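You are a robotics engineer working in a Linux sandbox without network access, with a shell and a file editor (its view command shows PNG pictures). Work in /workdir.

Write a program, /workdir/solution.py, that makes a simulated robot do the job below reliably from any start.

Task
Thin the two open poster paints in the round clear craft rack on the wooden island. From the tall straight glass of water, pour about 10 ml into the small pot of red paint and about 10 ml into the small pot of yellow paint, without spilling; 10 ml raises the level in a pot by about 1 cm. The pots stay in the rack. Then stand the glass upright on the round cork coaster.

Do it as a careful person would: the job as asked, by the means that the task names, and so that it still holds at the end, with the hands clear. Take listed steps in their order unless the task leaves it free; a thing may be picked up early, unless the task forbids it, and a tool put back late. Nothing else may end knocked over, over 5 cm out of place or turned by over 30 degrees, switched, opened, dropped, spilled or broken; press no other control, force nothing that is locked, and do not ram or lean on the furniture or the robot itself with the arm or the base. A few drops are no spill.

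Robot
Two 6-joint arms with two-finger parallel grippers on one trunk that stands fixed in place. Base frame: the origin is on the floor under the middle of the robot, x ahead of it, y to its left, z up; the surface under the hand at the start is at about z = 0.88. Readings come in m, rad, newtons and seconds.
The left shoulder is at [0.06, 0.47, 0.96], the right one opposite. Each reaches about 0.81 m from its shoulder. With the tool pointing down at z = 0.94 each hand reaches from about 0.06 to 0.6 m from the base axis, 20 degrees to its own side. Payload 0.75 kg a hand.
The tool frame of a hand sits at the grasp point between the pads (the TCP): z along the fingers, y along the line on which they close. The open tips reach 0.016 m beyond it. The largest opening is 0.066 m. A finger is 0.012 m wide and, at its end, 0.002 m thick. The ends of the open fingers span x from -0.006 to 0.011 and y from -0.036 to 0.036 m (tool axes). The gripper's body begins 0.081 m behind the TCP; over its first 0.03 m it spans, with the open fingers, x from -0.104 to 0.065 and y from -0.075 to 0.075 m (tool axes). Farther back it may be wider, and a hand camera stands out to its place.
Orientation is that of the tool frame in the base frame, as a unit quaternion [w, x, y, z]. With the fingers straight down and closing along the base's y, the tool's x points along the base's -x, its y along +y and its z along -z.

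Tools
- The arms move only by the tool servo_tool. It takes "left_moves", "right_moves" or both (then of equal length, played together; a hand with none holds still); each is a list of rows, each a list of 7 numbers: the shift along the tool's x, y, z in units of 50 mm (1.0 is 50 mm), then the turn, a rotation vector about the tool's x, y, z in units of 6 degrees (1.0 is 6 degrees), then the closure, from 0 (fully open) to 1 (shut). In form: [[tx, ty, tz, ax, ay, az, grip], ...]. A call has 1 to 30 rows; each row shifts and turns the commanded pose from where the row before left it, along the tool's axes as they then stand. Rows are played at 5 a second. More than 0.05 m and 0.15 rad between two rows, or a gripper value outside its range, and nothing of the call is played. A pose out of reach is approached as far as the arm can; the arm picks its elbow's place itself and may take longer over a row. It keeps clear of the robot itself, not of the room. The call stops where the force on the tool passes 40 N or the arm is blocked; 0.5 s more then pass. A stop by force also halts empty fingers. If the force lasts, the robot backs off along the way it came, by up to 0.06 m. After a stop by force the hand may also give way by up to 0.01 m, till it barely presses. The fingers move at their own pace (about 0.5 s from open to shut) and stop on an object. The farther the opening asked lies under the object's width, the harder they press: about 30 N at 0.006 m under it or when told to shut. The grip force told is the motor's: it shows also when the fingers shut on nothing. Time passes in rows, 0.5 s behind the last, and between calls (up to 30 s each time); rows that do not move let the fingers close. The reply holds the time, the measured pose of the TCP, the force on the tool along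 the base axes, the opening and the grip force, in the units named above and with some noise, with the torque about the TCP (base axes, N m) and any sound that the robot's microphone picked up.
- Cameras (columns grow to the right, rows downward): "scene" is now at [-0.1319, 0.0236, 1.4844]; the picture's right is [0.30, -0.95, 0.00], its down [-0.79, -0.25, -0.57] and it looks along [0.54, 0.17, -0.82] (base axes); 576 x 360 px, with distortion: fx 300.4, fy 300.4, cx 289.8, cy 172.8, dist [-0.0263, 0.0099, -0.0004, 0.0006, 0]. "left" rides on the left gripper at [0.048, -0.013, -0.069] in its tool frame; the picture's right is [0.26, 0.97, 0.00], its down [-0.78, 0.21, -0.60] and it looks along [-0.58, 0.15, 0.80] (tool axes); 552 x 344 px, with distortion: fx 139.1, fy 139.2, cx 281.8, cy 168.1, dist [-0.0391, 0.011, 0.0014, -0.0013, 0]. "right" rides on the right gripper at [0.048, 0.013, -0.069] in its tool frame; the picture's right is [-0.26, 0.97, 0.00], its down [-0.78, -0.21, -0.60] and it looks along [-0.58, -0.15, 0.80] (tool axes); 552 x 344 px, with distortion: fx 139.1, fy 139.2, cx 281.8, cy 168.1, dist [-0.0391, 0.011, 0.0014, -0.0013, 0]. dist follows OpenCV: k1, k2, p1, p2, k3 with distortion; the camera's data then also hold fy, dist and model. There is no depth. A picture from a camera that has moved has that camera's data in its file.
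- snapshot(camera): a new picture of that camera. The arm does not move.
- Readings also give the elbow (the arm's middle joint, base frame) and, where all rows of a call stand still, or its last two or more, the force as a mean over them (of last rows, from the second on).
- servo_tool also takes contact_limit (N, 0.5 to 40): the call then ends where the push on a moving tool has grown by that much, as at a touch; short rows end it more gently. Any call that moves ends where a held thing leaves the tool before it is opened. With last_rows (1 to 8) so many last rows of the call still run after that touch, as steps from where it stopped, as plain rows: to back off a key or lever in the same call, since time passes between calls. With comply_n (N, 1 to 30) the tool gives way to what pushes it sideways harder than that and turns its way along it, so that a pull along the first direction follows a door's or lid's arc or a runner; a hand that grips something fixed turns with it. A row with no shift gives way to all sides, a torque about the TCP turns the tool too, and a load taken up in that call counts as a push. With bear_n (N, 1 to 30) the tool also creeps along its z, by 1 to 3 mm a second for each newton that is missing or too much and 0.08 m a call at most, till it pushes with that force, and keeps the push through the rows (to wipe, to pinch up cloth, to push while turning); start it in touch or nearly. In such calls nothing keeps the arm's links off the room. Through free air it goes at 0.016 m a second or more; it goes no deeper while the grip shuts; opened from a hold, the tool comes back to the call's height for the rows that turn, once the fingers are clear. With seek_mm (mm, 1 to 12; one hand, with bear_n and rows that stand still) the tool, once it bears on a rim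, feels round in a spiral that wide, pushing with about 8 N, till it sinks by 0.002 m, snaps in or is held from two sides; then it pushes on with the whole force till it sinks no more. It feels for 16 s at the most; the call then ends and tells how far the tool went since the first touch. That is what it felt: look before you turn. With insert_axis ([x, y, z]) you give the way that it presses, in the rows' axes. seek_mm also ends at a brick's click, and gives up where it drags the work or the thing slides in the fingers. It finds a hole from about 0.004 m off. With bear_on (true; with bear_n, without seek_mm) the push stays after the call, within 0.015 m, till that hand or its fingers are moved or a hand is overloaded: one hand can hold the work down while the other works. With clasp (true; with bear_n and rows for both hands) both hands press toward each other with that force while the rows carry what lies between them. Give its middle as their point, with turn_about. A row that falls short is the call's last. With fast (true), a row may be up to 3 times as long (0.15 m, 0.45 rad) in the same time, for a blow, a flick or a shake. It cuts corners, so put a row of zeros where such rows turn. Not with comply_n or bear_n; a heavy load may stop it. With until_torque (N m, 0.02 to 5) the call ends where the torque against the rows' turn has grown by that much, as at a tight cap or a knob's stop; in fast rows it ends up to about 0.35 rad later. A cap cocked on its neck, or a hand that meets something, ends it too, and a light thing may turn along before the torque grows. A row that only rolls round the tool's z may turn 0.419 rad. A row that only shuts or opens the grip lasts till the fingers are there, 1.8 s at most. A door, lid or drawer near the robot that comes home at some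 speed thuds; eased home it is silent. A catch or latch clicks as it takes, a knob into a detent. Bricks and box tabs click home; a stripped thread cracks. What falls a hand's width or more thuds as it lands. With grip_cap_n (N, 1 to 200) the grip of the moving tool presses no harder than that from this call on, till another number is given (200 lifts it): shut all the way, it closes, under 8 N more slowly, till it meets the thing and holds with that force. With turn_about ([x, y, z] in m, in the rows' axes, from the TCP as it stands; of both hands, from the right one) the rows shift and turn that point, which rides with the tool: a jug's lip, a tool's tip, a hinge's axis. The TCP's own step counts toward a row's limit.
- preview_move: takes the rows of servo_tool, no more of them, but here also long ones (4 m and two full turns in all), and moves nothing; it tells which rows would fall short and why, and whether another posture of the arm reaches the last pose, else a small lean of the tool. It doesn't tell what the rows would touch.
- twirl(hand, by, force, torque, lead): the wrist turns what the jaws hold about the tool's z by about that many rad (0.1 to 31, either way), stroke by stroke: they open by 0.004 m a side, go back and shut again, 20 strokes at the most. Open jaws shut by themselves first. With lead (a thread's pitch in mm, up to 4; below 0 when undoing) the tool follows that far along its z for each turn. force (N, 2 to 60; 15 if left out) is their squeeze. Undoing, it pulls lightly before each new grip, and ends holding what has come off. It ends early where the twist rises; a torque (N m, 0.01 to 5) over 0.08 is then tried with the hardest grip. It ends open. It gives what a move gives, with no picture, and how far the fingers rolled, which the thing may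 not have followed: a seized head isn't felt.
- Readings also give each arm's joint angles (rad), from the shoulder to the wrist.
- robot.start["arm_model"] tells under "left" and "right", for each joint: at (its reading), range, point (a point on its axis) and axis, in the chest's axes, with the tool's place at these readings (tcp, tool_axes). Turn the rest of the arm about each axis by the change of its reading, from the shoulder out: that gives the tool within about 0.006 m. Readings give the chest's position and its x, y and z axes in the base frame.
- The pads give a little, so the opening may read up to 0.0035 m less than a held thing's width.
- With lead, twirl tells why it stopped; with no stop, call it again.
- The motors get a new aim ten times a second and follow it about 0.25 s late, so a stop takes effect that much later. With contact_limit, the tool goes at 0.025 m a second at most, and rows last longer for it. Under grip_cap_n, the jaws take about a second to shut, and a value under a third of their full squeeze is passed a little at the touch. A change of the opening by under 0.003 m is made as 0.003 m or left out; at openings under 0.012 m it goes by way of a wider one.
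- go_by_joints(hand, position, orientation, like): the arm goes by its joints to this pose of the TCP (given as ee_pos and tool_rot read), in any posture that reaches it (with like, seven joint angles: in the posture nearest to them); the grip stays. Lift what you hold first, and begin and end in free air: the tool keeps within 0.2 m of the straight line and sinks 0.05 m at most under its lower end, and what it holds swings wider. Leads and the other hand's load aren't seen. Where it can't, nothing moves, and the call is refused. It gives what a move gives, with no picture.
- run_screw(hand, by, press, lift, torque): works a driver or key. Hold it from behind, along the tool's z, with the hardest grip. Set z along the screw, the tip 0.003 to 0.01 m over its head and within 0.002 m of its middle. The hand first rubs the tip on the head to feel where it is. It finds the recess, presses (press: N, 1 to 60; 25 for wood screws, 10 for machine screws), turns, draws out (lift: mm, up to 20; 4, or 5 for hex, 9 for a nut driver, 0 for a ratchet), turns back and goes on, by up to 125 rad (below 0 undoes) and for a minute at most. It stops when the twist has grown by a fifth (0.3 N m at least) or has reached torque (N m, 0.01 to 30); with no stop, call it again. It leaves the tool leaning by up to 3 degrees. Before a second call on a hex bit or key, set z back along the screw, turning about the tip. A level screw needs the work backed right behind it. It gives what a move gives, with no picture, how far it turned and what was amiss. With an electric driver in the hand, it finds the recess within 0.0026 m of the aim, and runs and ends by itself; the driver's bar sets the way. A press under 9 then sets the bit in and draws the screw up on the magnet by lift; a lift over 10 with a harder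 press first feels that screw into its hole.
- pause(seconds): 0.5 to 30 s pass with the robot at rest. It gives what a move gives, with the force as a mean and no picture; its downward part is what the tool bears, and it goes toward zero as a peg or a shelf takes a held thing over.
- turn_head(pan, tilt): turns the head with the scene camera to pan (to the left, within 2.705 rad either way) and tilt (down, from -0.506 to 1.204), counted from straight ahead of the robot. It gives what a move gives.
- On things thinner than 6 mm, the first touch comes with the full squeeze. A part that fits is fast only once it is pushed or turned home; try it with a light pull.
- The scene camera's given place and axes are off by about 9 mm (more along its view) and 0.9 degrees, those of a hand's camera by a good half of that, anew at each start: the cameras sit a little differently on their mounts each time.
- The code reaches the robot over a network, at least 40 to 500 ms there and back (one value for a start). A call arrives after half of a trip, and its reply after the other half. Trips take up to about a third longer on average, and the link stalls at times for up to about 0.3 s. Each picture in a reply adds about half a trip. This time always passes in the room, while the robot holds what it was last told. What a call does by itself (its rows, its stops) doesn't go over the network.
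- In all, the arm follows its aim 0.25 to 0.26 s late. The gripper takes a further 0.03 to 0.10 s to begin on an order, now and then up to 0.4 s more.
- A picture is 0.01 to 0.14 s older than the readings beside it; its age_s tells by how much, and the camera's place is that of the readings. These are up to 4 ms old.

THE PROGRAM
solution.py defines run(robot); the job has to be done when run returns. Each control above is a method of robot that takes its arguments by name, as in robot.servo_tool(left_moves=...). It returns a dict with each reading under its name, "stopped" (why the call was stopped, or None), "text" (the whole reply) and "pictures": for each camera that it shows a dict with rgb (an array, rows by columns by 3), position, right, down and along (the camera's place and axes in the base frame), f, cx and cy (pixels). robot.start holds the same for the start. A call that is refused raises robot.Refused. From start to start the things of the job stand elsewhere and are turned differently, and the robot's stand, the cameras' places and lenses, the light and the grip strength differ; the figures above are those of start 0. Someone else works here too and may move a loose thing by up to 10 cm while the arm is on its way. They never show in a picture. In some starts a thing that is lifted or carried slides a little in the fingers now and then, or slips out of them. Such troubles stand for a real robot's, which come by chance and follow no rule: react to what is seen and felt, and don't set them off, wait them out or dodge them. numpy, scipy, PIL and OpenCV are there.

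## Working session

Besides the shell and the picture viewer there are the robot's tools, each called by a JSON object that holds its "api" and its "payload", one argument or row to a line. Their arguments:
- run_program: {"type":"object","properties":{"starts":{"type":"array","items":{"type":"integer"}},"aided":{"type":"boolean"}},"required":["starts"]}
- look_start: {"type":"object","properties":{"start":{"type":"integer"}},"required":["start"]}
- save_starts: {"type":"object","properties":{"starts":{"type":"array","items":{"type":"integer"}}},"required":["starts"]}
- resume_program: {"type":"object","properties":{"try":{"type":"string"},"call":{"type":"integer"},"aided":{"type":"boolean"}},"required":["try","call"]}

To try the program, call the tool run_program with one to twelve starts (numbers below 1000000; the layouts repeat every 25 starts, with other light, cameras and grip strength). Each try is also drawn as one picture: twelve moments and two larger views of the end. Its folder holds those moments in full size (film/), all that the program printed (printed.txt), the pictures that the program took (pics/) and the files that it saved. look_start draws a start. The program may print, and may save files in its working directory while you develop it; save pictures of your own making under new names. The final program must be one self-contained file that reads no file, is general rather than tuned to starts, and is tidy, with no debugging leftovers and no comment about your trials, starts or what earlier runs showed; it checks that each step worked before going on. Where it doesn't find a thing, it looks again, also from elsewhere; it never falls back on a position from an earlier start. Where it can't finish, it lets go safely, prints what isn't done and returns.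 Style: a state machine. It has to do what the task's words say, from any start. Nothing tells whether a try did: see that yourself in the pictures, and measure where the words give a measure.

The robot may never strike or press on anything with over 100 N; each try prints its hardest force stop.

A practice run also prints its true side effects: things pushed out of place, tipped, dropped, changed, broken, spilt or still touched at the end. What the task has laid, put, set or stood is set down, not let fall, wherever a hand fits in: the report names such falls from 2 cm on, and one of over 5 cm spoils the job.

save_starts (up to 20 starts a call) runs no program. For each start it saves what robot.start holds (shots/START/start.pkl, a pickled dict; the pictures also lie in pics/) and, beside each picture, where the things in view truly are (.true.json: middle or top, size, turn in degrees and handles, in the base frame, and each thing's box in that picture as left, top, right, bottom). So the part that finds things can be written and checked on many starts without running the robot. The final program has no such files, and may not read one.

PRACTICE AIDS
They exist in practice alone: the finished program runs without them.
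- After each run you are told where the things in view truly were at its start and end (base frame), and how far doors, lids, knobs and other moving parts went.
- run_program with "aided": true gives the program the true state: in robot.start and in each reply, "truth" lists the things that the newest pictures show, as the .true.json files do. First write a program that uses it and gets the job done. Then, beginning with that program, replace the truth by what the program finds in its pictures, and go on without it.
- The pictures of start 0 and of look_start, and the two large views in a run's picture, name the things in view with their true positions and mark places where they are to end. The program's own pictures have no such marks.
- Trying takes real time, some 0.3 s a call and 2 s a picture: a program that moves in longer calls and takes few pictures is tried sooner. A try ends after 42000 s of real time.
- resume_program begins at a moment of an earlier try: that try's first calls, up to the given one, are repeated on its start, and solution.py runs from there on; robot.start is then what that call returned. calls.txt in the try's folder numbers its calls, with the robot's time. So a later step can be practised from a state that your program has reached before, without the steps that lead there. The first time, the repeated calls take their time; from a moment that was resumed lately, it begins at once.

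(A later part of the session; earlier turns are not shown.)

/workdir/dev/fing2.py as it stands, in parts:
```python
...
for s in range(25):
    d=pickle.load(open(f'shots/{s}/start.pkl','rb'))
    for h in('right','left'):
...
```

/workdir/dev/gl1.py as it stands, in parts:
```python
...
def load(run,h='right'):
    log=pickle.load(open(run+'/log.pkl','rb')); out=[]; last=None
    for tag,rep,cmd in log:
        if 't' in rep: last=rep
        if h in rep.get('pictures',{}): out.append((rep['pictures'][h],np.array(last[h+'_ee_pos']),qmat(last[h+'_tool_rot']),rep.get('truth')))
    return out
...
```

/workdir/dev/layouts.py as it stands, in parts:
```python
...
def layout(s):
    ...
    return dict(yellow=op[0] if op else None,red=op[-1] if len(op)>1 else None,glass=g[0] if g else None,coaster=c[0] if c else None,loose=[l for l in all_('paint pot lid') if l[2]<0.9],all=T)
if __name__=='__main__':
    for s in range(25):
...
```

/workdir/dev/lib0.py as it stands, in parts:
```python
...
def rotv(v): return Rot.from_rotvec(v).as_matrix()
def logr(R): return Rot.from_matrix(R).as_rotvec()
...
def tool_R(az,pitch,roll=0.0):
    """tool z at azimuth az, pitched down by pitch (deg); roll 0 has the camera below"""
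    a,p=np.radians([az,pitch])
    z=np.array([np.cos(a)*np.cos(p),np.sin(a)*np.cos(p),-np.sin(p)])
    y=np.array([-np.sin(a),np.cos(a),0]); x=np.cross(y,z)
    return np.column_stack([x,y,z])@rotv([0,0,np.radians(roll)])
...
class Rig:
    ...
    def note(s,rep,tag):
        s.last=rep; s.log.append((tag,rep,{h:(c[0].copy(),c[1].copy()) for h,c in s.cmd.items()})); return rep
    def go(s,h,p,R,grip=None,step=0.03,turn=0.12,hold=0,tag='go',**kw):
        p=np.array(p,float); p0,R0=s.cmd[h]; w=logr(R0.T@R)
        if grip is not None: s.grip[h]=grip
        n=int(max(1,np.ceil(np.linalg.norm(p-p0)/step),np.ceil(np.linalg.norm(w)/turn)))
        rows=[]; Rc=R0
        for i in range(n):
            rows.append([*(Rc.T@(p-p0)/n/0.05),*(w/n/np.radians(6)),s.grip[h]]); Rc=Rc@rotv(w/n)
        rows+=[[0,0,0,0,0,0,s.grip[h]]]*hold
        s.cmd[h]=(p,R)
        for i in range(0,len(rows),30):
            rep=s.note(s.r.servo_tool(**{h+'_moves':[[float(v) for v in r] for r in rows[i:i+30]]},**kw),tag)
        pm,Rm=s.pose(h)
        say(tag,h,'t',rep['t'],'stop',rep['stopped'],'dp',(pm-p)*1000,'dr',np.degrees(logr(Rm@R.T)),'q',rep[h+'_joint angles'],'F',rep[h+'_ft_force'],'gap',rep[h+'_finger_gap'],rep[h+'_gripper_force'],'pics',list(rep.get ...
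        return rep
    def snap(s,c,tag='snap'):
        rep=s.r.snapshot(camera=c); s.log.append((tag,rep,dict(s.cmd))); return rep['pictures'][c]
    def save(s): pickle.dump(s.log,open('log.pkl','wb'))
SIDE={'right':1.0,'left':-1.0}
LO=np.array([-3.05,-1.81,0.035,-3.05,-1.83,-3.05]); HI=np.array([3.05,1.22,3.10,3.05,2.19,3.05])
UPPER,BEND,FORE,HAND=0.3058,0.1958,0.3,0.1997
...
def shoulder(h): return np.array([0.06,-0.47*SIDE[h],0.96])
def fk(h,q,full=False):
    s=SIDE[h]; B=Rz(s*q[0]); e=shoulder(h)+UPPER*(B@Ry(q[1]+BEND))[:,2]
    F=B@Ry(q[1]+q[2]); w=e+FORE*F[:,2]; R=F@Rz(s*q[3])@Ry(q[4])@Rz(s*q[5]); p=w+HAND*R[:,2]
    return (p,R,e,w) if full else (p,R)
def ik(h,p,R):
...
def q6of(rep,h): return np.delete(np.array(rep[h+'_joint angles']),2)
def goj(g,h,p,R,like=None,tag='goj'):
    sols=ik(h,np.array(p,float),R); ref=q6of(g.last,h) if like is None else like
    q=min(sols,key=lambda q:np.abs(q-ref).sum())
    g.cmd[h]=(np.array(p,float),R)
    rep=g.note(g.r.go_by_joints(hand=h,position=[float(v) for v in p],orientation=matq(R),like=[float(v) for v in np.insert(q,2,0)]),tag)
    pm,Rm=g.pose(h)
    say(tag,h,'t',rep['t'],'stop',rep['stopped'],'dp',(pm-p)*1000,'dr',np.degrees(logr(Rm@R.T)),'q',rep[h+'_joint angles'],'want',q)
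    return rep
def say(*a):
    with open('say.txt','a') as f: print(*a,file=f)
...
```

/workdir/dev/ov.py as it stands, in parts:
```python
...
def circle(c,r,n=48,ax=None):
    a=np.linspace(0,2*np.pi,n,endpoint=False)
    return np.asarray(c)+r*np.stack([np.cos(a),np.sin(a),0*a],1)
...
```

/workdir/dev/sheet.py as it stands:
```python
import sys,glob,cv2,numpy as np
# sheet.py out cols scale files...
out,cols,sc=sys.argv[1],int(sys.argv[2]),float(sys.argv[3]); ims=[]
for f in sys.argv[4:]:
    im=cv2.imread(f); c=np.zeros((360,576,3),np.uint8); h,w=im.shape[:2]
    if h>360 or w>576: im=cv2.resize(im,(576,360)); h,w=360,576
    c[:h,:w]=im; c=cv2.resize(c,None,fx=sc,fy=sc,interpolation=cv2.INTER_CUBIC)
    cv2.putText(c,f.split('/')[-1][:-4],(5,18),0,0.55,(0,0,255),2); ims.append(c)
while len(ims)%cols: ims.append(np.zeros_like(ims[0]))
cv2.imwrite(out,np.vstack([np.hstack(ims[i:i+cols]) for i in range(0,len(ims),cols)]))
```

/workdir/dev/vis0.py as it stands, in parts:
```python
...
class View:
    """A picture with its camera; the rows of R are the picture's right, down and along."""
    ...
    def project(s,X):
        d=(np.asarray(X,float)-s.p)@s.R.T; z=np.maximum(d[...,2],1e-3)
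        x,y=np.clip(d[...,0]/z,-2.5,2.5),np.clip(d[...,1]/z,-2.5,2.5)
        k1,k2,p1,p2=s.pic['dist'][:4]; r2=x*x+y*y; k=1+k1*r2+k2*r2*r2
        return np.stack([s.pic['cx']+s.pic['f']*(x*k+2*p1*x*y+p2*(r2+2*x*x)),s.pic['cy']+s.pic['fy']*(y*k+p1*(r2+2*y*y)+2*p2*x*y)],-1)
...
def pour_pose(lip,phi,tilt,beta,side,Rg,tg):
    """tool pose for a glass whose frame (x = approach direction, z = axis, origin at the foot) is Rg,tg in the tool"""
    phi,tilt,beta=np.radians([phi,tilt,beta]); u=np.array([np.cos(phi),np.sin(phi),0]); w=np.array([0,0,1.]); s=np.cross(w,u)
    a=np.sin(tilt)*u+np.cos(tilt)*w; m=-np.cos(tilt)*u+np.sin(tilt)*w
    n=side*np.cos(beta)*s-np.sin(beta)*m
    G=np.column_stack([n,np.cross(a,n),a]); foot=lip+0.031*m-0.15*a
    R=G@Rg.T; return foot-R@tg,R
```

View /workdir/dev/s.png

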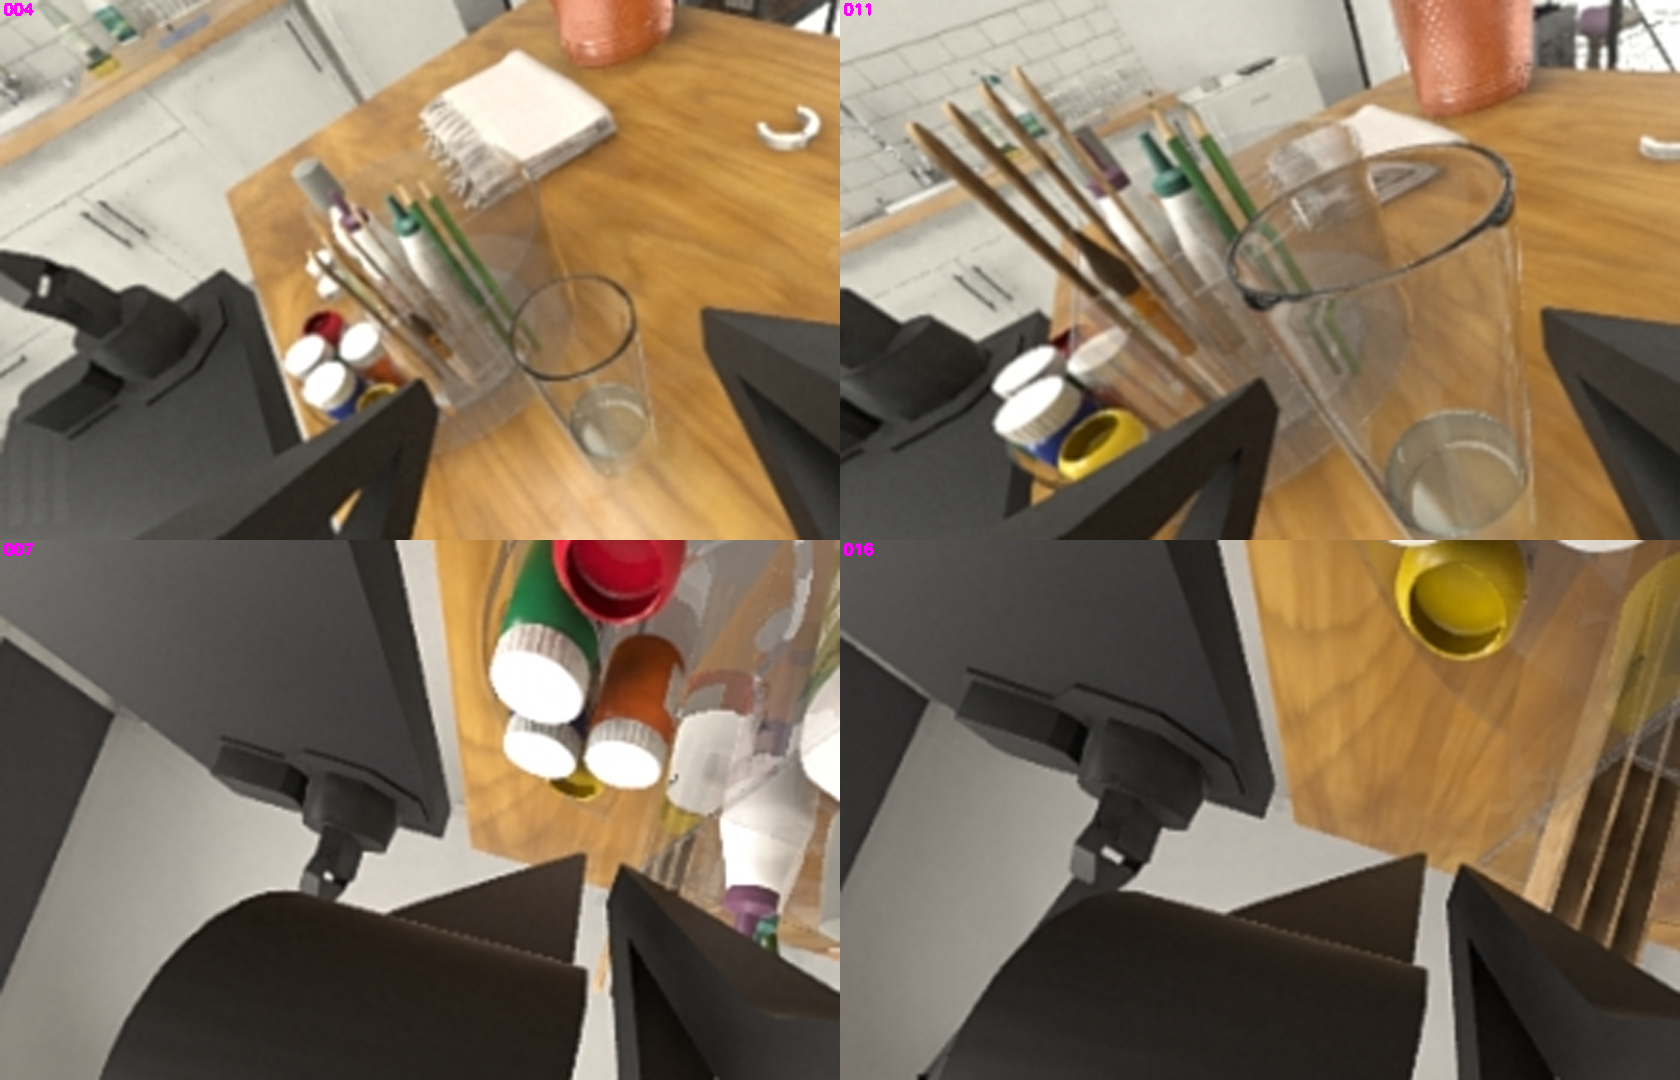

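```bash
cd /workdir && cat > dev/lib1.py <<'EOF'
T0=time.time()
def follow(g,h,poses,tag='follow',hold=0,**kw):
    p0,R0=g.cmd[h]; rows=[]
    for p,R in poses:
        rows.append([*(R0.T@(p-p0)/0.05),*(logr(R0.T@R)/np.radians(6)),g.grip[h]]); p0,R0=p,R
    rows+=[[0,0,0,0,0,0,g.grip[h]]]*hold
    g.cmd[h]=(p0,R0)
    for i in range(0,len(rows),30):
        rep=g.note(g.r.servo_tool(**{h+'_moves':[[float(v) for v in r] for r in rows[i:i+30]]},**kw),tag)
        if rep['stopped'] or 'out of reach' in rep['text']: say('STOP',rep['text'])
    pm,Rm=g.pose(h); q=q6of(rep,h); qc=min(ik(h,p0,R0),key=lambda c:np.abs(c-q).sum())
    say(tag,'t',rep['t'],'real %.0f'%(time.time()-T0),'dp',((pm-p0)*1000).round(1),'qc',qc.round(4),'e',((q-qc)*1000).round(1),'gap',rep[h+'_finger_gap'])
    return rep
def blend(a,b,n):
    s=np.linspace(0,1,n+1)[1:]; s=s*s*(3-2*s); return np.array(a)+s[:,None]*(np.array(b)-np.array(a))
def truth(rep,name): return [t for t in rep['truth'] if t['name']==name]
EOF
cat > dev/e11.py <<'EOF'
Rg=Rot.from_matrix(np.array([[0.2555,0.0292,0.9664],[0.0075,-0.9996,0.0283],[0.9668,0.,-0.2556]])).as_matrix(); tg=np.array([-0.1192,-0.0062,0.0265])
Y=np.array([0.35,-0.03,0.944]); Rd=np.array([0.335,0.108,0.944])
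def pose(k): return pour_pose(np.array(k[:3]),k[3],k[4],k[5],1,Rg,tg)
K=[[0.517,-0.152,1.13,10,0,39],[0.37,-0.22,1.14,10,5,25],[0.26,-0.07,1.12,10,30,30],[0.315,-0.036,1.04,10,55,35]]
def run(robot):
    g=Rig(robot); h='right'; g.grip[h]=1.0
    g.cmd[h]=pickle.load(open('/workdir/dev/cmd.pkl','rb'))
    g.go(h,*pose(K[0]),step=0.01,turn=0.03)
    for a,b in zip(K,K[1:]):
        follow(g,h,[pose(k) for k in blend(a,b,14)]); g.snap(h); say(truth(g.log[-1][1],'tall glass'))
    q0=min(ik(h,*g.cmd[h]),key=lambda c:np.abs(c-q6of(g.last,h)).sum())
    amp=np.array([0.02,0.045,0.04,0.025,0.025,0.025]); base=fk(h,q0); cur=0
    for s in(-0.3,-0.6,-1,-1,-0.7,-0.4,-0.1,0.2,0.2,0,-0.2,-0.5,-0.8):
        follow(g,h,[fk(h,q0+amp*c) for c in np.linspace(cur,s,3)[1:]]); cur=s
    k=K[-1]
    for b in([0.335,-0.033,1.01,10,62,35],[0.341,-0.032,0.995,10,64,35],[0.30,0.0,1.06,5,55,40],[0.315,0.11,1.05,-10,55,45],[0.326,0.11,1.0,-10,63,45]):
        follow(g,h,[pose(k) for k in blend(k,b,10)]); k=b; g.snap(h); say(truth(g.log[-1][1],'tall glass'))
    g.save()
EOF
cat dev/lib0.py dev/vis0.py dev/lib1.py dev/e11.py > solution.py
python3 - <<'EOF'
exec(open('solution.py').read())
t=np.array([0.0]); 
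# command at the end of the lift, rebuilt from the log line
q=np.array([0.426,0.131,1.861,-1.475,-0.632,-1.857]); p,R=fk('right',q)
cmd=(p-np.array([4.7393,2.6773,-34.927])/1000, rotv(-np.radians([-1.7575,3.43,0.2971]))@R); print(cmd[0],pose(K[0])[0],logr(cmd[1].T@pose(K[0])[1]))
print(repr(cmd[0]),repr(logr(cmd[1])))
KK=K+[[0.335,-0.033,1.01,10,62,35],[0.341,-0.032,0.995,10,64,35],[0.30,0.0,1.06,5,55,40],[0.315,0.11,1.05,-10,55,45],[0.326,0.11,1.0,-10,63,45],[0.326,0.11,0.956,-10,78,45]]
for a,b in zip(KK,KK[1:]):
    for k in blend(a,b,3): print(k.round(3),[q.round(2) for q in ik('right',*pose(k)) if q[4]<0])
import re
s=open('dev/e11.py').read().replace("pickle.load(open('/workdir/dev/cmd.pkl','rb'))","(np.array(%s),rotv(%s))"%(cmd[0].tolist(),logr(cmd[1]).tolist())); open('dev/e11.py','w').write(s)
EOF
cat dev/lib0.py dev/vis0.py dev/lib1.py dev/e11.py > solution.py
```

```text
[ 0.4835 -0.1494  1.1063] [ 0.4912 -0.1544  1.1021] [-0.0046 -0.0319 -0.0331]
array([ 0.4835, -0.1494,  1.1063]) array([-1.7733, -1.0445, -1.4066])
[ 0.479 -0.17   1.133 10.     1.296 35.37 ] [array([ 0.38, -0.02,  1.94, -1.59, -0.72, -1.8 ])]
[ 0.408 -0.202  1.137 10.     3.704 28.63 ] [array([ 0.31, -0.23,  2.13, -1.68, -0.91, -1.74])]
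[ 0.37 -0.22  1.14 10.    5.   25.  ] [array([ 0.26, -0.33,  2.21, -1.73, -1.02, -1.7 ])]
[ 0.341 -0.181  1.135 10.    11.481 26.296] [array([ 0.46, -0.38,  2.23, -1.79, -0.84, -1.47])]
[ 0.289 -0.109  1.125 10.    23.519 28.704] [array([ 0.85, -0.37,  2.16, -2.04, -0.54, -0.91])]
[ 0.26 -0.07  1.12 10.   30.   30.  ] [array([ 1.02, -0.31,  2.09, -2.27, -0.45, -0.52])]
[ 0.274 -0.061  1.099 10.    36.481 31.296] [array([ 0.98, -0.23,  2.04, -2.23, -0.51, -0.49])]
[ 0.301 -0.045  1.061 10.    48.519 33.704] [array([ 0.91, -0.07,  1.94, -2.2 , -0.64, -0.39])]
[ 0.315 -0.036  1.04  10.    55.    35.   ] [array([ 0.88,  0.02,  1.87, -2.2 , -0.72, -0.33])]
[ 0.32  -0.035  1.032 10.    56.815 35.   ] [array([ 0.86,  0.05,  1.85, -2.18, -0.74, -0.34])]
[ 0.33  -0.034  1.018 10.    60.185 35.   ] [array([ 0.83,  0.1 ,  1.82, -2.15, -0.79, -0.35])]
[ 0.335 -0.033  1.01  10.    62.    35.   ] [array([ 0.82,  0.13,  1.81, -2.14, -0.81, -0.35])]
[ 0.337 -0.033  1.006 10.    62.519 35.   ] [array([ 0.81,  0.14,  1.8 , -2.13, -0.82, -0.35])]
[ 0.339 -0.032  0.999 10.    63.481 35.   ] [array([ 0.8 ,  0.16,  1.8 , -2.11, -0.82, -0.36])]
[ 0.341 -0.032  0.995 10.    64.    35.   ] [array([ 0.8 ,  0.18,  1.8 , -2.11, -0.83, -0.37])]
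[ 0.33  -0.024  1.012  8.704 61.667 36.296] [array([ 0.86,  0.13,  1.79, -2.19, -0.76, -0.26])]
[ 0.311 -0.008  1.043  6.296 57.333 38.704] [array([ 0.98,  0.07,  1.75, -2.42, -0.66,  0.02])]
[ 0.3   0.    1.06  5.   55.   40.  ] [array([ 1.04,  0.05,  1.72, -2.59, -0.63,  0.21])]
[ 0.304  0.029  1.057  1.111 55.    41.296] [array([ 1.11,  0.14,  1.61, -2.78, -0.61,  0.46])]
[ 0.311  0.081  1.053 -6.111 55.    43.704] []
[  0.315   0.11    1.05  -10.     55.     45.   ] [array([ 1.24,  0.46,  1.13,  3.04, -0.77,  1.08])]
[  0.318   0.11    1.037 -10.     57.074  45.   ] []
[  0.323   0.11    1.013 -10.     60.926  45.   ] []
[  0.326   0.11    1.    -10.     63.     45.   ] [array([ 1.18,  0.5 ,  1.2 , -3.03, -0.69,  0.97])]
[  0.326   0.11    0.989 -10.     66.889  45.   ] [array([ 1.15,  0.52,  1.2 , -2.93, -0.69,  0.92])]
[  0.326   0.11    0.967 -10.     74.111  45.   ] [array([ 1.12,  0.55,  1.21, -2.75, -0.7 ,  0.83])]
[  0.326   0.11    0.956 -10.     78.     45.   ] [array([ 1.09,  0.57,  1.21, -2.66, -0.71,  0.78])]
```

```bash
cd /workdir && cat > dev/top.py <<'EOF'
import sys; sys.path.insert(0,'dev')
exec(open('dev/lib0.py').read()); exec(open('dev/vis0.py').read())
from layouts import layout
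ims=[]
for s in map(int,sys.argv[1:]):
    st=pickle.load(open(f'shots/{s}/start.pkl','rb')); v=View(st['pictures']['scene']); L=layout(s); piv=L['yellow'][:2]+[0.077,0.08]
    yy,xx=np.meshgrid(np.arange(0.55,-0.6,-0.002),np.arange(0.85,0.05,-0.002))
    X=np.stack([xx,yy,0.88+0*xx],-1); uv=v.project(X).astype(np.float32)
    im=cv2.remap(np.ascontiguousarray(v.rgb[...,::-1]),uv[...,0],uv[...,1],cv2.INTER_CUBIC)
    def P(p): return (int((0.55-p[1])/0.002),int((0.85-p[0])/0.002))
    cv2.circle(im,P(piv),69,(255,0,0),1); cv2.circle(im,P(L['glass']),15,(255,0,255),1); cv2.circle(im,P(L['coaster']),25,(0,255,0),1)
    for x in np.arange(0.1,0.85,0.1): cv2.line(im,P([x,0.55]),P([x,0.52]),(0,0,255),1); cv2.putText(im,'%.1f'%x,P([x,0.51]),0,0.4,(0,0,255),1)
    cv2.putText(im,str(s),(500,20),0,0.7,(0,0,255),2); ims.append(im)
cv2.imwrite('dev/s.png',np.vstack([np.hstack(ims[i:i+3]) for i in range(0,len(ims),3)]))
EOF
python3 dev/top.py 4 8 12 18 22 24 6 11 3; python3 - <<'EOF'
exec(open('solution.py').read())
print(ik('right',*pour_pose(Y+[-0.11,-0.12,0.2],0,10,40,1,Rg,tg)))
EOF
```

```text
[array([ 1.3646, -0.5922,  2.3278, -1.0784,  0.4762, -1.8291]), array([ 1.3646, -0.5922,  2.3278,  2.0632, -0.4762,  1.3125])]
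```

View /workdir/dev/s.png

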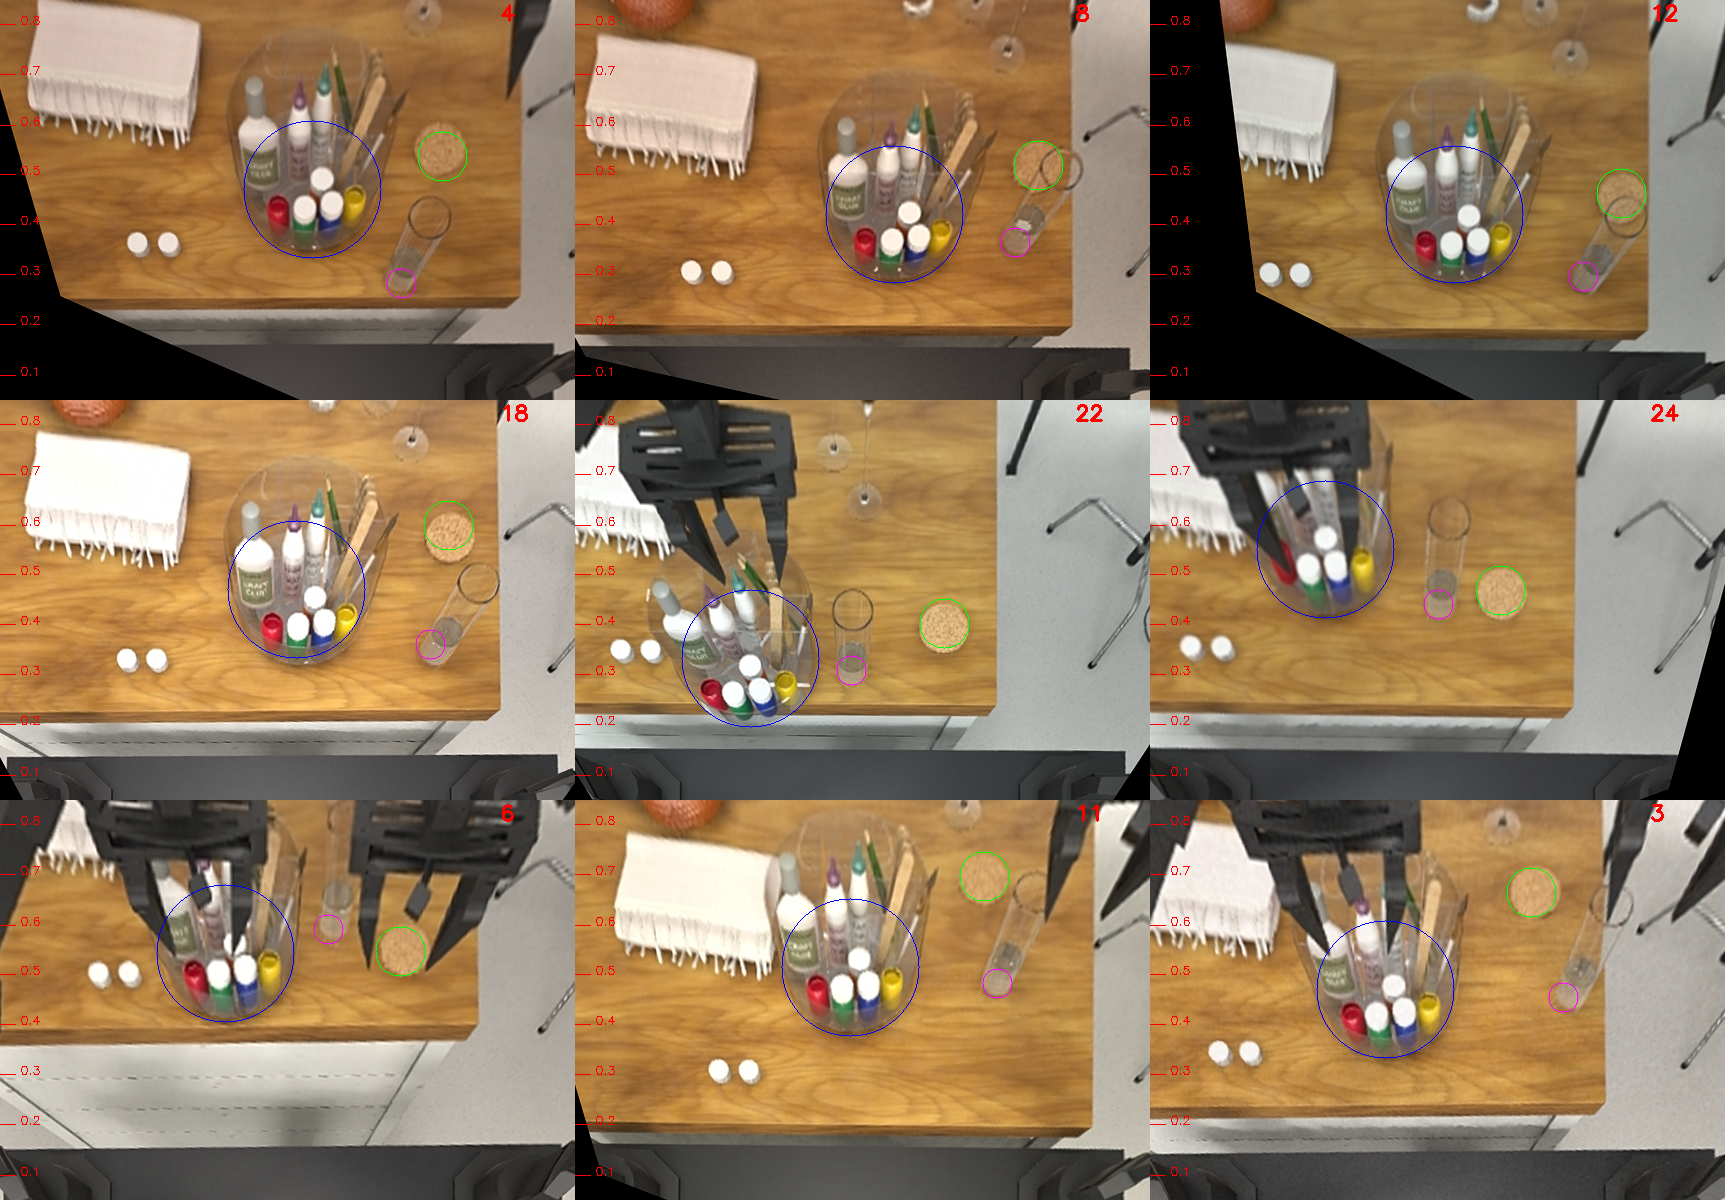

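```bash
cd /workdir && cat > dev/explore.py <<'EOF'
import sys; sys.path.insert(0,'dev')
exec(open('dev/lib0.py').read())
from layouts import layout
def ikv(h,p,R,flip):
    s=SIDE[h]; v=p-HAND*R[...,2]-shoulder(h); d=np.linalg.norm(v,axis=-1)
    g=np.arccos(np.clip((d*d-UPPER**2-FORE**2)/(2*UPPER*FORE),-1,1)); az=np.arctan2(v[...,1],v[...,0])
    q2=np.arctan2(np.hypot(v[...,0],v[...,1]),v[...,2])-np.arctan2(FORE*np.sin(g),UPPER+FORE*np.cos(g))-BEND; q3=g+BEND
    B=Rot.from_euler('ZY',np.c_[az.ravel(),(q2+q3).ravel()]).as_matrix().reshape(R.shape); M=np.swapaxes(B,-1,-2)@R; sg=flip
    return np.stack([s*az,q2,q3,s*np.arctan2(sg*M[...,1,2],sg*M[...,0,2]),sg*np.arccos(np.clip(M[...,2,2],-1,1)),s*np.arctan2(sg*M[...,2,1],-sg*M[...,2,0])],-1),d
def hand_points(h):
    P=[]
    for z,x0,x1,y in((16,-1,9,32),(-5,-9,13,40),(-20,-14,17,47),(-33,-19,25,54),(-45,-23,24,56),(-60,-20,18,56),(-72,-17,15,75),(-95,-17,15,75)):
        P+=[(x,sg*y,z) for x in(x0,(x0+x1)/2,x1) for sg in(1,-1)]
    P+=[(x,13*SIDE[h]+y,z) for x,z in((52,-60),(63,-72)) for y in(-10,10)]
    P+=[(x,y,z) for x,z in((-105,-108),(-99,-90),(-75,-130),(30,-170),(-30,-170)) for y in(-28,28)]
    return np.array(P)*1e-3
a=np.linspace(0,2*np.pi,24,endpoint=False)
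GL=np.vstack([np.c_[0.031*np.cos(a),0.031*np.sin(a),0*a+z] for z in(0,0.05,0.09,0.11,0.125,0.138,0.15)])
def cyl(X,c,r,top):
    dr=np.linalg.norm(X[...,:2]-c[:2],axis=-1)-r; dz=X[...,2]-top
    return np.hypot(np.maximum(dr,0),np.maximum(dz,0))+np.minimum(np.maximum(dr,dz),0)
def dist(X,piv,pots):
    D=[X[...,2]-0.88,cyl(X,piv,0.139,0.930)]
    D.append(np.maximum(cyl(X,piv,0.145,1.0),piv[0]-0.038-X[...,0]))
    for c in([-0.101,-0.037],[-0.108,0.01],[-0.06,-0.02]): D.append(cyl(X,piv+c,0.02,0.957))
    for c in pots: D.append(cyl(X,c,0.018,0.944))
    return np.min(D,0).min(-1)
def gpose(lip,phi,tilt,beta):
    phi,tilt,beta=np.broadcast_arrays(*map(np.radians,(phi,tilt,beta)))
    G=Rot.from_euler('ZYZ',np.c_[phi.ravel(),tilt.ravel(),np.pi/2-beta.ravel()]).as_matrix()
    m=Rot.from_euler('ZY',np.c_[phi.ravel(),tilt.ravel()]).apply([0.031,0,0.15])
    return lip-m,G
def grasp(p,d,deep=0.008):
    R=tool_R(0,p,180); return R,np.array([deep,0,0.15-d])
if __name__=='__main__':
  p,d,lift=float(sys.argv[1]),float(sys.argv[2]),float(sys.argv[3])
  Rt,tt=grasp(p,d)
  phi,beta=[v.ravel() for v in np.meshgrid(np.arange(-50,51,5),np.arange(15,56,5))]
  for s in range(25):
    L=layout(s); piv=L['yellow'][:2]+[0.077,0.08]; out=[]
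    for pot,h,flip in(('red','right',-1),('red','right',1),('red','left',-1),('yellow','right',-1),('yellow','left',-1)):
        P=np.r_[L[pot][:2],0.944]; u=np.c_[np.cos(np.radians(phi)),np.sin(np.radians(phi)),0*phi]; ok=np.ones(len(phi),bool); cl=np.ones(len(phi))
        for tilt,back,up in((79,0.008,lift),(68,0.005,lift+0.004),(55,0.02,0.07)):
            F,G=gpose(P-back*u+[0,0,up],phi,tilt,beta if h=='right' else 180-beta); R=G@Rt; t=F+G@tt
            q,dd=ikv(h,t,R,flip); ok&=(dd<0.592)&(np.abs(q[:,4])>0.25)&(q>LO+0.15).all(1)&(q<HI-0.15).all(1)
            X=np.concatenate([t[:,None]+hand_points(h)@np.swapaxes(R,1,2),F[:,None]+GL@np.swapaxes(G,1,2)],1)
            cl=np.minimum(cl,dist(X,piv,[L['red' if pot=='yellow' else 'yellow']]))
        sc=np.where(ok,np.minimum(cl,0.012)-beta*0.00003,-1); i=sc.argmax()
        out.append('%s-%s%+d %s'%(pot[0],h[0],flip,'%3d %2d %5.1f'%(phi[i],beta[i],cl[i]*1e3) if ok[i] else '   none     '))
    print('%2d'%s,' | '.join(out))
EOF
python3 dev/explore.py 10 0.033 0.013
```

```text
 0 r-r-1    none      | r-r+1    none      | r-l-1 -15 20  11.0 | y-r-1  25 55  12.5 | y-l-1  50 50  12.1
 1 r-r-1   5 30  -8.6 | r-r+1 -10 35  -2.1 | r-l-1 -15 20  11.0 | y-r-1  25 55  12.5 | y-l-1  50 50  12.1
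 2 r-r-1    none      | r-r+1    none      | r-l-1 -25 55  11.1 | y-r-1  15 40  10.4 | y-l-1  50 45  11.4
 3 r-r-1 -50 20   9.6 | r-r+1 -50 20   9.6 | r-l-1 -15 20  11.0 | y-r-1  25 55  12.5 | y-l-1  50 50  12.1
 4 r-r-1 -50 55  12.8 | r-r+1 -50 55  12.8 | r-l-1 -15 20  11.0 | y-r-1  25 55  12.5 | y-l-1  45 20  -4.0
 5 r-r-1 -40 20   1.2 | r-r+1 -45 15   3.5 | r-l-1 -15 20  11.0 | y-r-1  25 55  12.5 | y-l-1  50 50  12.1
 6 r-r-1 -10 30  -6.1 | r-r+1 -30 25  -3.6 | r-l-1 -15 20  11.0 | y-r-1  25 55  12.5 | y-l-1  50 45  11.4
 7 r-r-1 -40 45  10.9 | r-r+1 -30 55  12.3 | r-l-1 -15 20  11.0 | y-r-1  25 55  12.5 | y-l-1  45 50  11.9
 8 r-r-1 -50 55  12.8 | r-r+1 -50 55  12.8 | r-l-1 -15 20  11.0 | y-r-1  25 55  12.5 | y-l-1  45 20  -4.0
 9 r-r-1 -40 45  10.9 | r-r+1 -25 55  12.2 | r-l-1 -15 20  11.0 | y-r-1  25 55  12.5 | y-l-1  50 50  12.1
10 r-r-1 -10 20 -10.7 | r-r+1 -15 25  -9.0 | r-l-1 -15 20  11.0 | y-r-1  25 55  12.5 | y-l-1  50 50  12.1
11 r-r-1 -45 45  10.9 | r-r+1 -35 55  12.5 | r-l-1 -15 20  11.0 | y-r-1  25 55  12.5 | y-l-1  45 40   5.1
12 r-r-1 -50 55  12.8 | r-r+1 -50 55  12.8 | r-l-1 -15 20  11.0 | y-r-1  25 55  12.5 | y-l-1  50 25   2.0
13 r-r-1  -5 35  -4.0 | r-r+1 -35 25  -1.0 | r-l-1 -15 20  11.0 | y-r-1  25 55  12.5 | y-l-1  50 50  12.1
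14 r-r-1 -50 20  12.6 | r-r+1 -50 20  12.6 | r-l-1  10 15  11.7 | y-r-1  25 55  12.5 | y-l-1  50 45  11.4
15 r-r-1 -45 20   5.4 | r-r+1 -50 15   7.5 | r-l-1 -15 20  11.0 | y-r-1  25 55  12.5 | y-l-1  50 50  12.1
16 r-r-1 -50 25  10.3 | r-r+1 -50 25  10.3 | r-l-1 -15 20  11.0 | y-r-1  25 55  12.5 | y-l-1  50 50  12.1
17 r-r-1 -10 20 -13.3 | r-r+1 -10 25  -9.4 | r-l-1 -20 55  11.0 | y-r-1  25 55  12.5 | y-l-1  50 50  12.1
18 r-r-1 -50 55  12.8 | r-r+1 -50 55  12.8 | r-l-1 -15 20  11.0 | y-r-1  25 55  12.5 | y-l-1  50 25   2.0
19 r-r-1 -45 45  10.9 | r-r+1 -35 55  12.5 | r-l-1 -15 20  11.0 | y-r-1  25 55  12.5 | y-l-1  50 35   4.6
20 r-r-1 -50 50  11.6 | r-r+1 -45 55  12.7 | r-l-1 -15 20  11.0 | y-r-1  25 55  12.5 | y-l-1  45 40   5.1
21 r-r-1   5 30  -8.6 | r-r+1 -10 35  -2.1 | r-l-1 -15 20  11.0 | y-r-1  25 55  12.5 | y-l-1  50 50  12.1
22 r-r-1   0 20 -11.2 | r-r+1  -5 25  -9.8 | r-l-1 -15 20  11.0 | y-r-1  30 55  13.3 | y-l-1  50 50  12.1
23 r-r-1 -45 55  12.7 | r-r+1 -45 55  12.7 | r-l-1 -15 20  11.0 | y-r-1  25 55  12.5 | y-l-1  45 50  11.9
24 r-r-1    none      | r-r+1    none      | r-l-1 -25 55  11.0 | y-r-1   5 20   6.6 | y-l-1  45 40   5.1
```

```bash
cd /workdir && python3 - <<'EOF'
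s=open('dev/e11.py').read()
i=s.index("    g.go(h,*pose(K[0])")
s=s[:i]+'''    def q_of(k,flip): return [q for q in ik(h,*pose(k)) if q[4]*flip>0][0]
    def joints(a,b,n): follow(g,h,[fk(h,q) for q in blend(a,b,n)]); say(q6of(g.last,h))
    g.go(h,*pose(K[0]),step=0.01,turn=0.03)
    qa=q_of(K[0],-1); q1=q_of(A1,-1); q2=q_of(A2,1)
    joints(qa,q1,10); joints(q1,q2,16); g.snap(h); say(truth(g.log[-1][1],'tall glass'))
    if q6of(g.last,h)[4]>0: joints(q2,q1,15)
    else: say('no crossing'); follow(g,h,[fk(h,q) for q in blend(q2,q1,15)])
    joints(q1,q_of(K[1],-1),8)
    for a,b in zip(K[1:],K[2:]):
        follow(g,h,[pose(k) for k in blend(a,b,14)]); g.snap(h); say(truth(g.log[-1][1],'tall glass'))
    q0=min(ik(h,*g.cmd[h]),key=lambda c:np.abs(c-q6of(g.last,h)).sum())
    amp=np.array([0.02,0.045,0.04,0.025,0.025,0.025]); base=fk(h,q0); cur=0
    for s in(-0.3,-0.6,-1,-1,-0.7,-0.4,-0.1,0.2,0.2,0,-0.2,-0.5,-0.8):
        follow(g,h,[fk(h,q0+amp*c) for c in np.linspace(cur,s,3)[1:]]); cur=s
    k=K[-1]
    for b in([0.335,-0.033,1.01,10,62,35],[0.341,-0.032,0.995,10,64,35],[0.341,-0.032,0.995,10,64,25]):
        follow(g,h,[pose(k) for k in blend(k,b,8)]); k=b; g.snap(h); say(truth(g.log[-1][1],'tall glass'))
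    for P,az,pitch in(([0.36,0.27,1.0],-80,25),([0.38,0.25,0.99],-90,35)):
        goj(g,'left',P,tool_R(az,pitch)); g.snap('left')
    g.save()
'''
s=s.replace("def run(robot):","A1=[0.45,-0.22,1.15,0,0,32]; A2=[0.47,-0.23,1.15,0,0,88]\ndef run(robot):")
open('dev/e11.py','w').write(s)
EOF
cat dev/lib0.py dev/vis0.py dev/lib1.py dev/e11.py > solution.py
python3 - <<'EOF'
exec(open('solution.py').read())
a=ik('right',*pose(A1)); b=ik('right',*pose(A2)); print(a,b)
q1=[q for q in a if q[4]<0][0]; q2=[q for q in b if q[4]>0][0]
for q in blend(q1,q2,8):
    p,R=fk('right',q); print(q.round(2),p,np.degrees(np.arccos((R@Rg)[2,2])))
EOF
```

```text
[array([ 0.3279, -0.2255,  2.1097,  1.5508,  0.6578,  1.3612]), array([ 0.3279, -0.2255,  2.1097, -1.5908, -0.6578, -1.7804])] [array([ 0.8792, -0.1497,  2.0332, -1.5077,  0.8098, -1.4113]), array([ 0.8792, -0.1497,  2.0332,  1.6339, -0.8098,  1.7303])]
[ 0.35 -0.22  2.11 -1.59 -0.59 -1.76] [ 0.429  -0.2155  1.1205] 0.5150045984176045
[ 0.41 -0.21  2.1  -1.58 -0.43 -1.72] [ 0.4409 -0.212   1.1168] 1.6578388597741214
[ 0.5  -0.2   2.09 -1.56 -0.19 -1.66] [ 0.4536 -0.21    1.1132] 2.7320477464147035
[ 0.6  -0.19  2.07 -1.55  0.08 -1.6 ] [ 0.4615 -0.2116  1.1118] 3.1677868102106985
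[ 0.7  -0.17  2.06 -1.53  0.35 -1.53] [ 0.462  -0.2168  1.1132] 2.743470090347436
[ 0.79 -0.16  2.05 -1.52  0.58 -1.47] [ 0.4559 -0.2239  1.1167] 1.670715782917374
[ 0.86 -0.15  2.04 -1.51  0.75 -1.43] [ 0.4478 -0.23    1.1205] 0.5202754932049715
[ 0.88 -0.15  2.03 -1.51  0.81 -1.41] [ 0.444  -0.2325  1.1221] 8.537736462515939e-07
```

{"api": "resume_program", "payload": {
  "try": "runs/012_start9",
  "call": 19,
  "aided": true
}}

```text
start 9: the program ran to its end; ended at 61 s after 33 calls; force stops 0; side effects: highball tipped; highball is still touched; picture: runs/013_start9/film.png
truly, at the start (base frame, m): tall glass middle [0.483, -0.159, 0.955], turned -110.0 degrees; poster paint pot middle [0.335, 0.108, 0.92], turned -90.0 degrees; poster paint pot middle [0.35, -0.03, 0.92], turned -90.0 degrees; coaster middle [0.599, -0.369, 0.883], turned 61.0 degrees; art brush middle [0.422, -0.067, 0.967], turned -90.0 degrees; wooden craft stick middle [0.4, -0.023, 0.983], turned -90.0 degrees; wooden craft stick middle [0.411, -0.024, 0.983], turned -90.0 degrees; wooden craft stick middle [0.422, -0.025, 0.984], turned -90.0 degrees; wooden craft stick middle [0.433, -0.025, 0.984], turned -90.0 degrees; paint pot lid middle [0.35, 0.31, 0.886], turned -90.0 degrees; paint pot lid middle [0.326, 0.013, 0.951], turned -90.0 degrees; paint pot lid middle [0.367, 0.03, 0.951], turned -90.0 degrees; poster paint pot middle [0.326, 0.013, 0.92], turned -90.0 degrees; glue cap middle [0.457, 0.031, 1.023], turned -90.0 degrees; green pencil middle [0.467, -0.007, 0.971], turned -90.0 degrees; paint pot lid middle [0.35, 0.25, 0.886], turned -90.0 degrees
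truly, at the end (base frame, m): tall glass middle [0.268, -0.049, 0.98], turned -86.0 degrees; poster paint pot middle [0.335, 0.108, 0.92], turned -90.0 degrees; poster paint pot middle [0.35, -0.03, 0.92], turned -90.0 degrees; paint pot lid middle [0.326, 0.013, 0.951], turned -90.0 degrees; wooden craft stick middle [0.4, -0.023, 0.983], turned -90.0 degrees; poster paint pot middle [0.326, 0.013, 0.92], turned -90.0 degrees; paint pot lid middle [0.367, 0.03, 0.951], turned -90.0 degrees; paint pot lid middle [0.35, 0.25, 0.886], turned -90.0 degrees; wooden craft stick middle [0.411, -0.024, 0.983], turned -90.0 degrees; paint pot lid middle [0.319, 0.06, 0.951], turned -90.0 degrees; wooden craft stick middle [0.422, -0.025, 0.984], turned -90.0 degrees; paint pot lid middle [0.35, 0.31, 0.886], turned -90.0 degrees; poster paint pot middle [0.367, 0.03, 0.92], turned -90.0 degrees; art brush middle [0.422, -0.067, 0.967], turned -90.0 degrees; wooden craft stick middle [0.433, -0.025, 0.984], turned -90.0 degrees; poster paint pot middle [0.319, 0.06, 0.92], turned -90.0 degrees
truly, parts that move: craft turntable turns from 0 (shut) to 360 (open) degrees: -0 at the start, -0 to -0 on the way, -0 at the end
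```

```bash
cd /workdir && cut -c1-230 runs/013_start9/say.txt; python3 dev/sheet.py dev/s.png 3 1 $(ls runs/013_start9/pics/*.png | tail -n 8)
```

```text
go right t 19.2 stop None dp [  3.0903   2.8292 -26.4399] dr [-1.3863  2.5719  0.2555] q [0.412, 0.131, 0.0, 1.833, -1.548, -0.63, -1.829] F [-4.4, 0.2, -8.5] gap 0.0589 29.8 pics []
follow t 21.8 real 22 dp [  6.9   2.8 -21.2] qc [ 0.3279 -0.2255  2.1097 -1.5908 -0.6578 -1.7804] e [ 2.1 47.5 -1.7 -8.2  3.8 -1.6] gap 0.0589
[ 0.33  -0.178  2.108 -1.599 -0.654 -1.782]
follow t 25.5 real 27 dp [ -0.4  -0.8 -12.5] qc [ 0.8792 -0.1497  2.0332 -1.5077  0.8098 -1.4113] e [ -5.2   6.7  19.8   8.7 -13.8  -0.7] gap 0.0589
[ 0.874 -0.143  2.053 -1.499  0.796 -1.412]
[{'name': 'tall glass', 'centre': [0.437, -0.239, 1.063], 'size': [0.064, 0.062, 0.15], 'yaw': -169.0, 'tilt': 4, 'foot_top_z': [0.986, 1.14]}]
follow t 29.2 real 32 dp [  4.7   1.4 -19.9] qc [ 0.3279 -0.2255  2.1097 -1.5908 -0.6578 -1.7804] e [ 2.1 37.5  7.3 -4.2  4.8 -6.6] gap 0.0589
[ 0.33  -0.188  2.117 -1.595 -0.653 -1.787]
follow t 31.3 real 35 dp [  3.3   0.6 -14.9] qc [ 0.2594 -0.334   2.2108 -1.7346 -1.0195 -1.7015] e [  0.6  30.    6.2 -14.4   3.5   1.5] gap 0.0589
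[ 0.26  -0.304  2.217 -1.749 -1.016 -1.7  ]
follow t 34.9 real 40 dp [ -1.   -3.  -11.7] qc [ 1.023  -0.3062  2.0868 -2.27   -0.4535 -0.5246] e [ -4.    4.2  21.2   8.   -5.5 -23.4] gap 0.0589
[{'name': 'tall glass', 'centre': [0.202, -0.088, 1.062], 'size': [0.064, 0.062, 0.15], 'yaw': -97.0, 'tilt': 30, 'foot_top_z': [0.977, 1.148]}]
follow t 38.3 real 45 dp [ -0.7  -2.2 -13.1] qc [ 0.8799  0.0206  1.8667 -2.1973 -0.7173 -0.3311] e [  0.1  14.4  14.3  -5.7   3.3 -22.9] gap 0.0589
[{'name': 'tall glass', 'centre': [0.243, -0.055, 1.012], 'size': [0.064, 0.062, 0.15], 'yaw': -94.0, 'tilt': 55, 'foot_top_z': [0.934, 1.09]}]
follow t 39.4 real 47 dp [ -0.9  -0.2 -19.7] qc [ 0.8739  0.0071  1.8547 -2.2048 -0.7248 -0.3386] e [  4.1  27.9  13.3 -12.2   3.8  -5.4] gap 0.0589
follow t 40.3 real 48 dp [  0.4  -0.3 -27.3] qc [ 0.8679 -0.0064  1.8427 -2.2123 -0.7323 -0.3461] e [ -0.9  41.4  19.3  -4.7   1.3 -13.9] gap 0.0589
follow t 41.4 real 49 dp [  0.7   0.7 -31.9] qc [ 0.8599 -0.0244  1.8267 -2.2223 -0.7423 -0.3561] e [  0.1  48.4  20.3  -4.7   0.3 -17.9] gap 0.0589
follow t 42.4 real 51 dp [  1.    0.3 -30.2] qc [ 0.8599 -0.0244  1.8267 -2.2223 -0.7423 -0.3561] e [ -0.9  47.4  20.3  -1.7   0.3 -20.9] gap 0.0589
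follow t 43.3 real 52 dp [  1.1   0.6 -19.7] qc [ 0.8659 -0.0109  1.8387 -2.2148 -0.7348 -0.3486] e [  1.1  31.9   9.3  -9.2  -0.2 -11.4] gap 0.0589
follow t 44.3 real 53 dp [  1.   -1.2 -13.8] qc [ 0.8719  0.0026  1.8507 -2.2073 -0.7273 -0.3411] e [ -4.9  18.4  11.3  -2.7  -0.7 -19.9] gap 0.0589
follow t 45.2 real 54 dp [-0.7 -2.1 -8.5] qc [ 0.8779  0.0161  1.8627 -2.1998 -0.7198 -0.3336] e [  0.1   4.9  13.3  -8.2   3.8 -19.4] gap 0.0589
follow t 46.2 real 56 dp [-1.2 -1.3 -6.7] qc [ 0.8839  0.0296  1.8747 -2.1923 -0.7123 -0.3261] e [  3.1   5.4   8.3 -10.7   2.3 -12.9] gap 0.0589
follow t 47.1 real 57 dp [-1.3 -1.3 -7.1] qc [ 0.8839  0.0296  1.8747 -2.1923 -0.7123 -0.3261] e [  3.1   5.4   8.3 -10.7   2.3 -12.9] gap 0.0589
follow t 48.1 real 58 dp [ -2.3  -1.2 -14.3] qc [ 0.8799  0.0206  1.8667 -2.1973 -0.7173 -0.3311] e [  5.1  14.4  16.3  -5.7   7.3 -12.9] gap 0.0589
follow t 49.1 real 60 dp [ -1.5  -1.  -19.9] qc [ 0.8759  0.0116  1.8587 -2.2023 -0.7223 -0.3361] e [ 4.1 23.4 21.3 -5.7  8.3 -9.9] gap 0.0589
follow t 50.0 real 61 dp [ -0.   -0.5 -26.4] qc [ 0.8699 -0.0019  1.8467 -2.2098 -0.7298 -0.3436] e [  1.1  36.9  22.3  -1.2   6.8 -19.4] gap 0.0589
follow t 51.0 real 62 dp [ -0.1   1.9 -30.2] qc [ 0.8639 -0.0154  1.8347 -2.2173 -0.7373 -0.3511] e [  3.1  48.4  17.3  -0.7   4.3 -13.9] gap 0.0589
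follow t 53.1 real 65 dp [ -3.   -2.3 -10.9] qc [ 0.8173  0.1325  1.8061 -2.1352 -0.812  -0.3467] e [  4.7   7.5  19.9  -9.8   7.  -16.3] gap 0.0589
[{'name': 'tall glass', 'centre': [0.26, -0.052, 0.993], 'size': [0.064, 0.062, 0.15], 'yaw': -91.0, 'tilt': 61, 'foot_top_z': [0.92, 1.066]}]
follow t 55.4 real 69 dp [ -2.8  -2.2 -11.9] qc [ 0.8006  0.1752  1.7961 -2.1073 -0.8294 -0.3686] e [  5.4   7.8  18.9  -9.7  10.4 -15.4] gap 0.0589
[{'name': 'tall glass', 'centre': [0.266, -0.051, 0.979], 'size': [0.064, 0.062, 0.15], 'yaw': -91.0, 'tilt': 63, 'foot_top_z': [0.908, 1.051]}]
follow t 57.6 real 72 dp [-1.2 -0.1 -8.8] qc [ 0.7483  0.215   1.8341 -1.8589 -0.921  -0.6568] e [  5.7   8.    6.9 -14.1  15.  -11.2] gap 0.0589
[{'name': 'tall glass', 'centre': [0.268, -0.049, 0.981], 'size': [0.064, 0.062, 0.15], 'yaw': -86.0, 'tilt': 62, 'foot_top_z': [0.912, 1.051]}]
goj left t 60.0 stop None dp [0.  1.  0.2] dr [ 0.2862 -0.0449 -0.1423] q [0.077, -0.101, 0.0, 2.311, 1.337, 1.121, -2.103] want [ 0.0808 -0.0994  2.3136  1.3457  1.1189 -2.1054]
goj left t 61.1 stop None dp [-2.5  1.9 -4.6] dr [0.0943 0.6183 0.1349] q [0.169, 0.026, 0.0, 2.098, 1.093, 1.14, -1.953] want [ 0.1745  0.0262  2.0827  1.0911  1.1417 -1.9473]
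```

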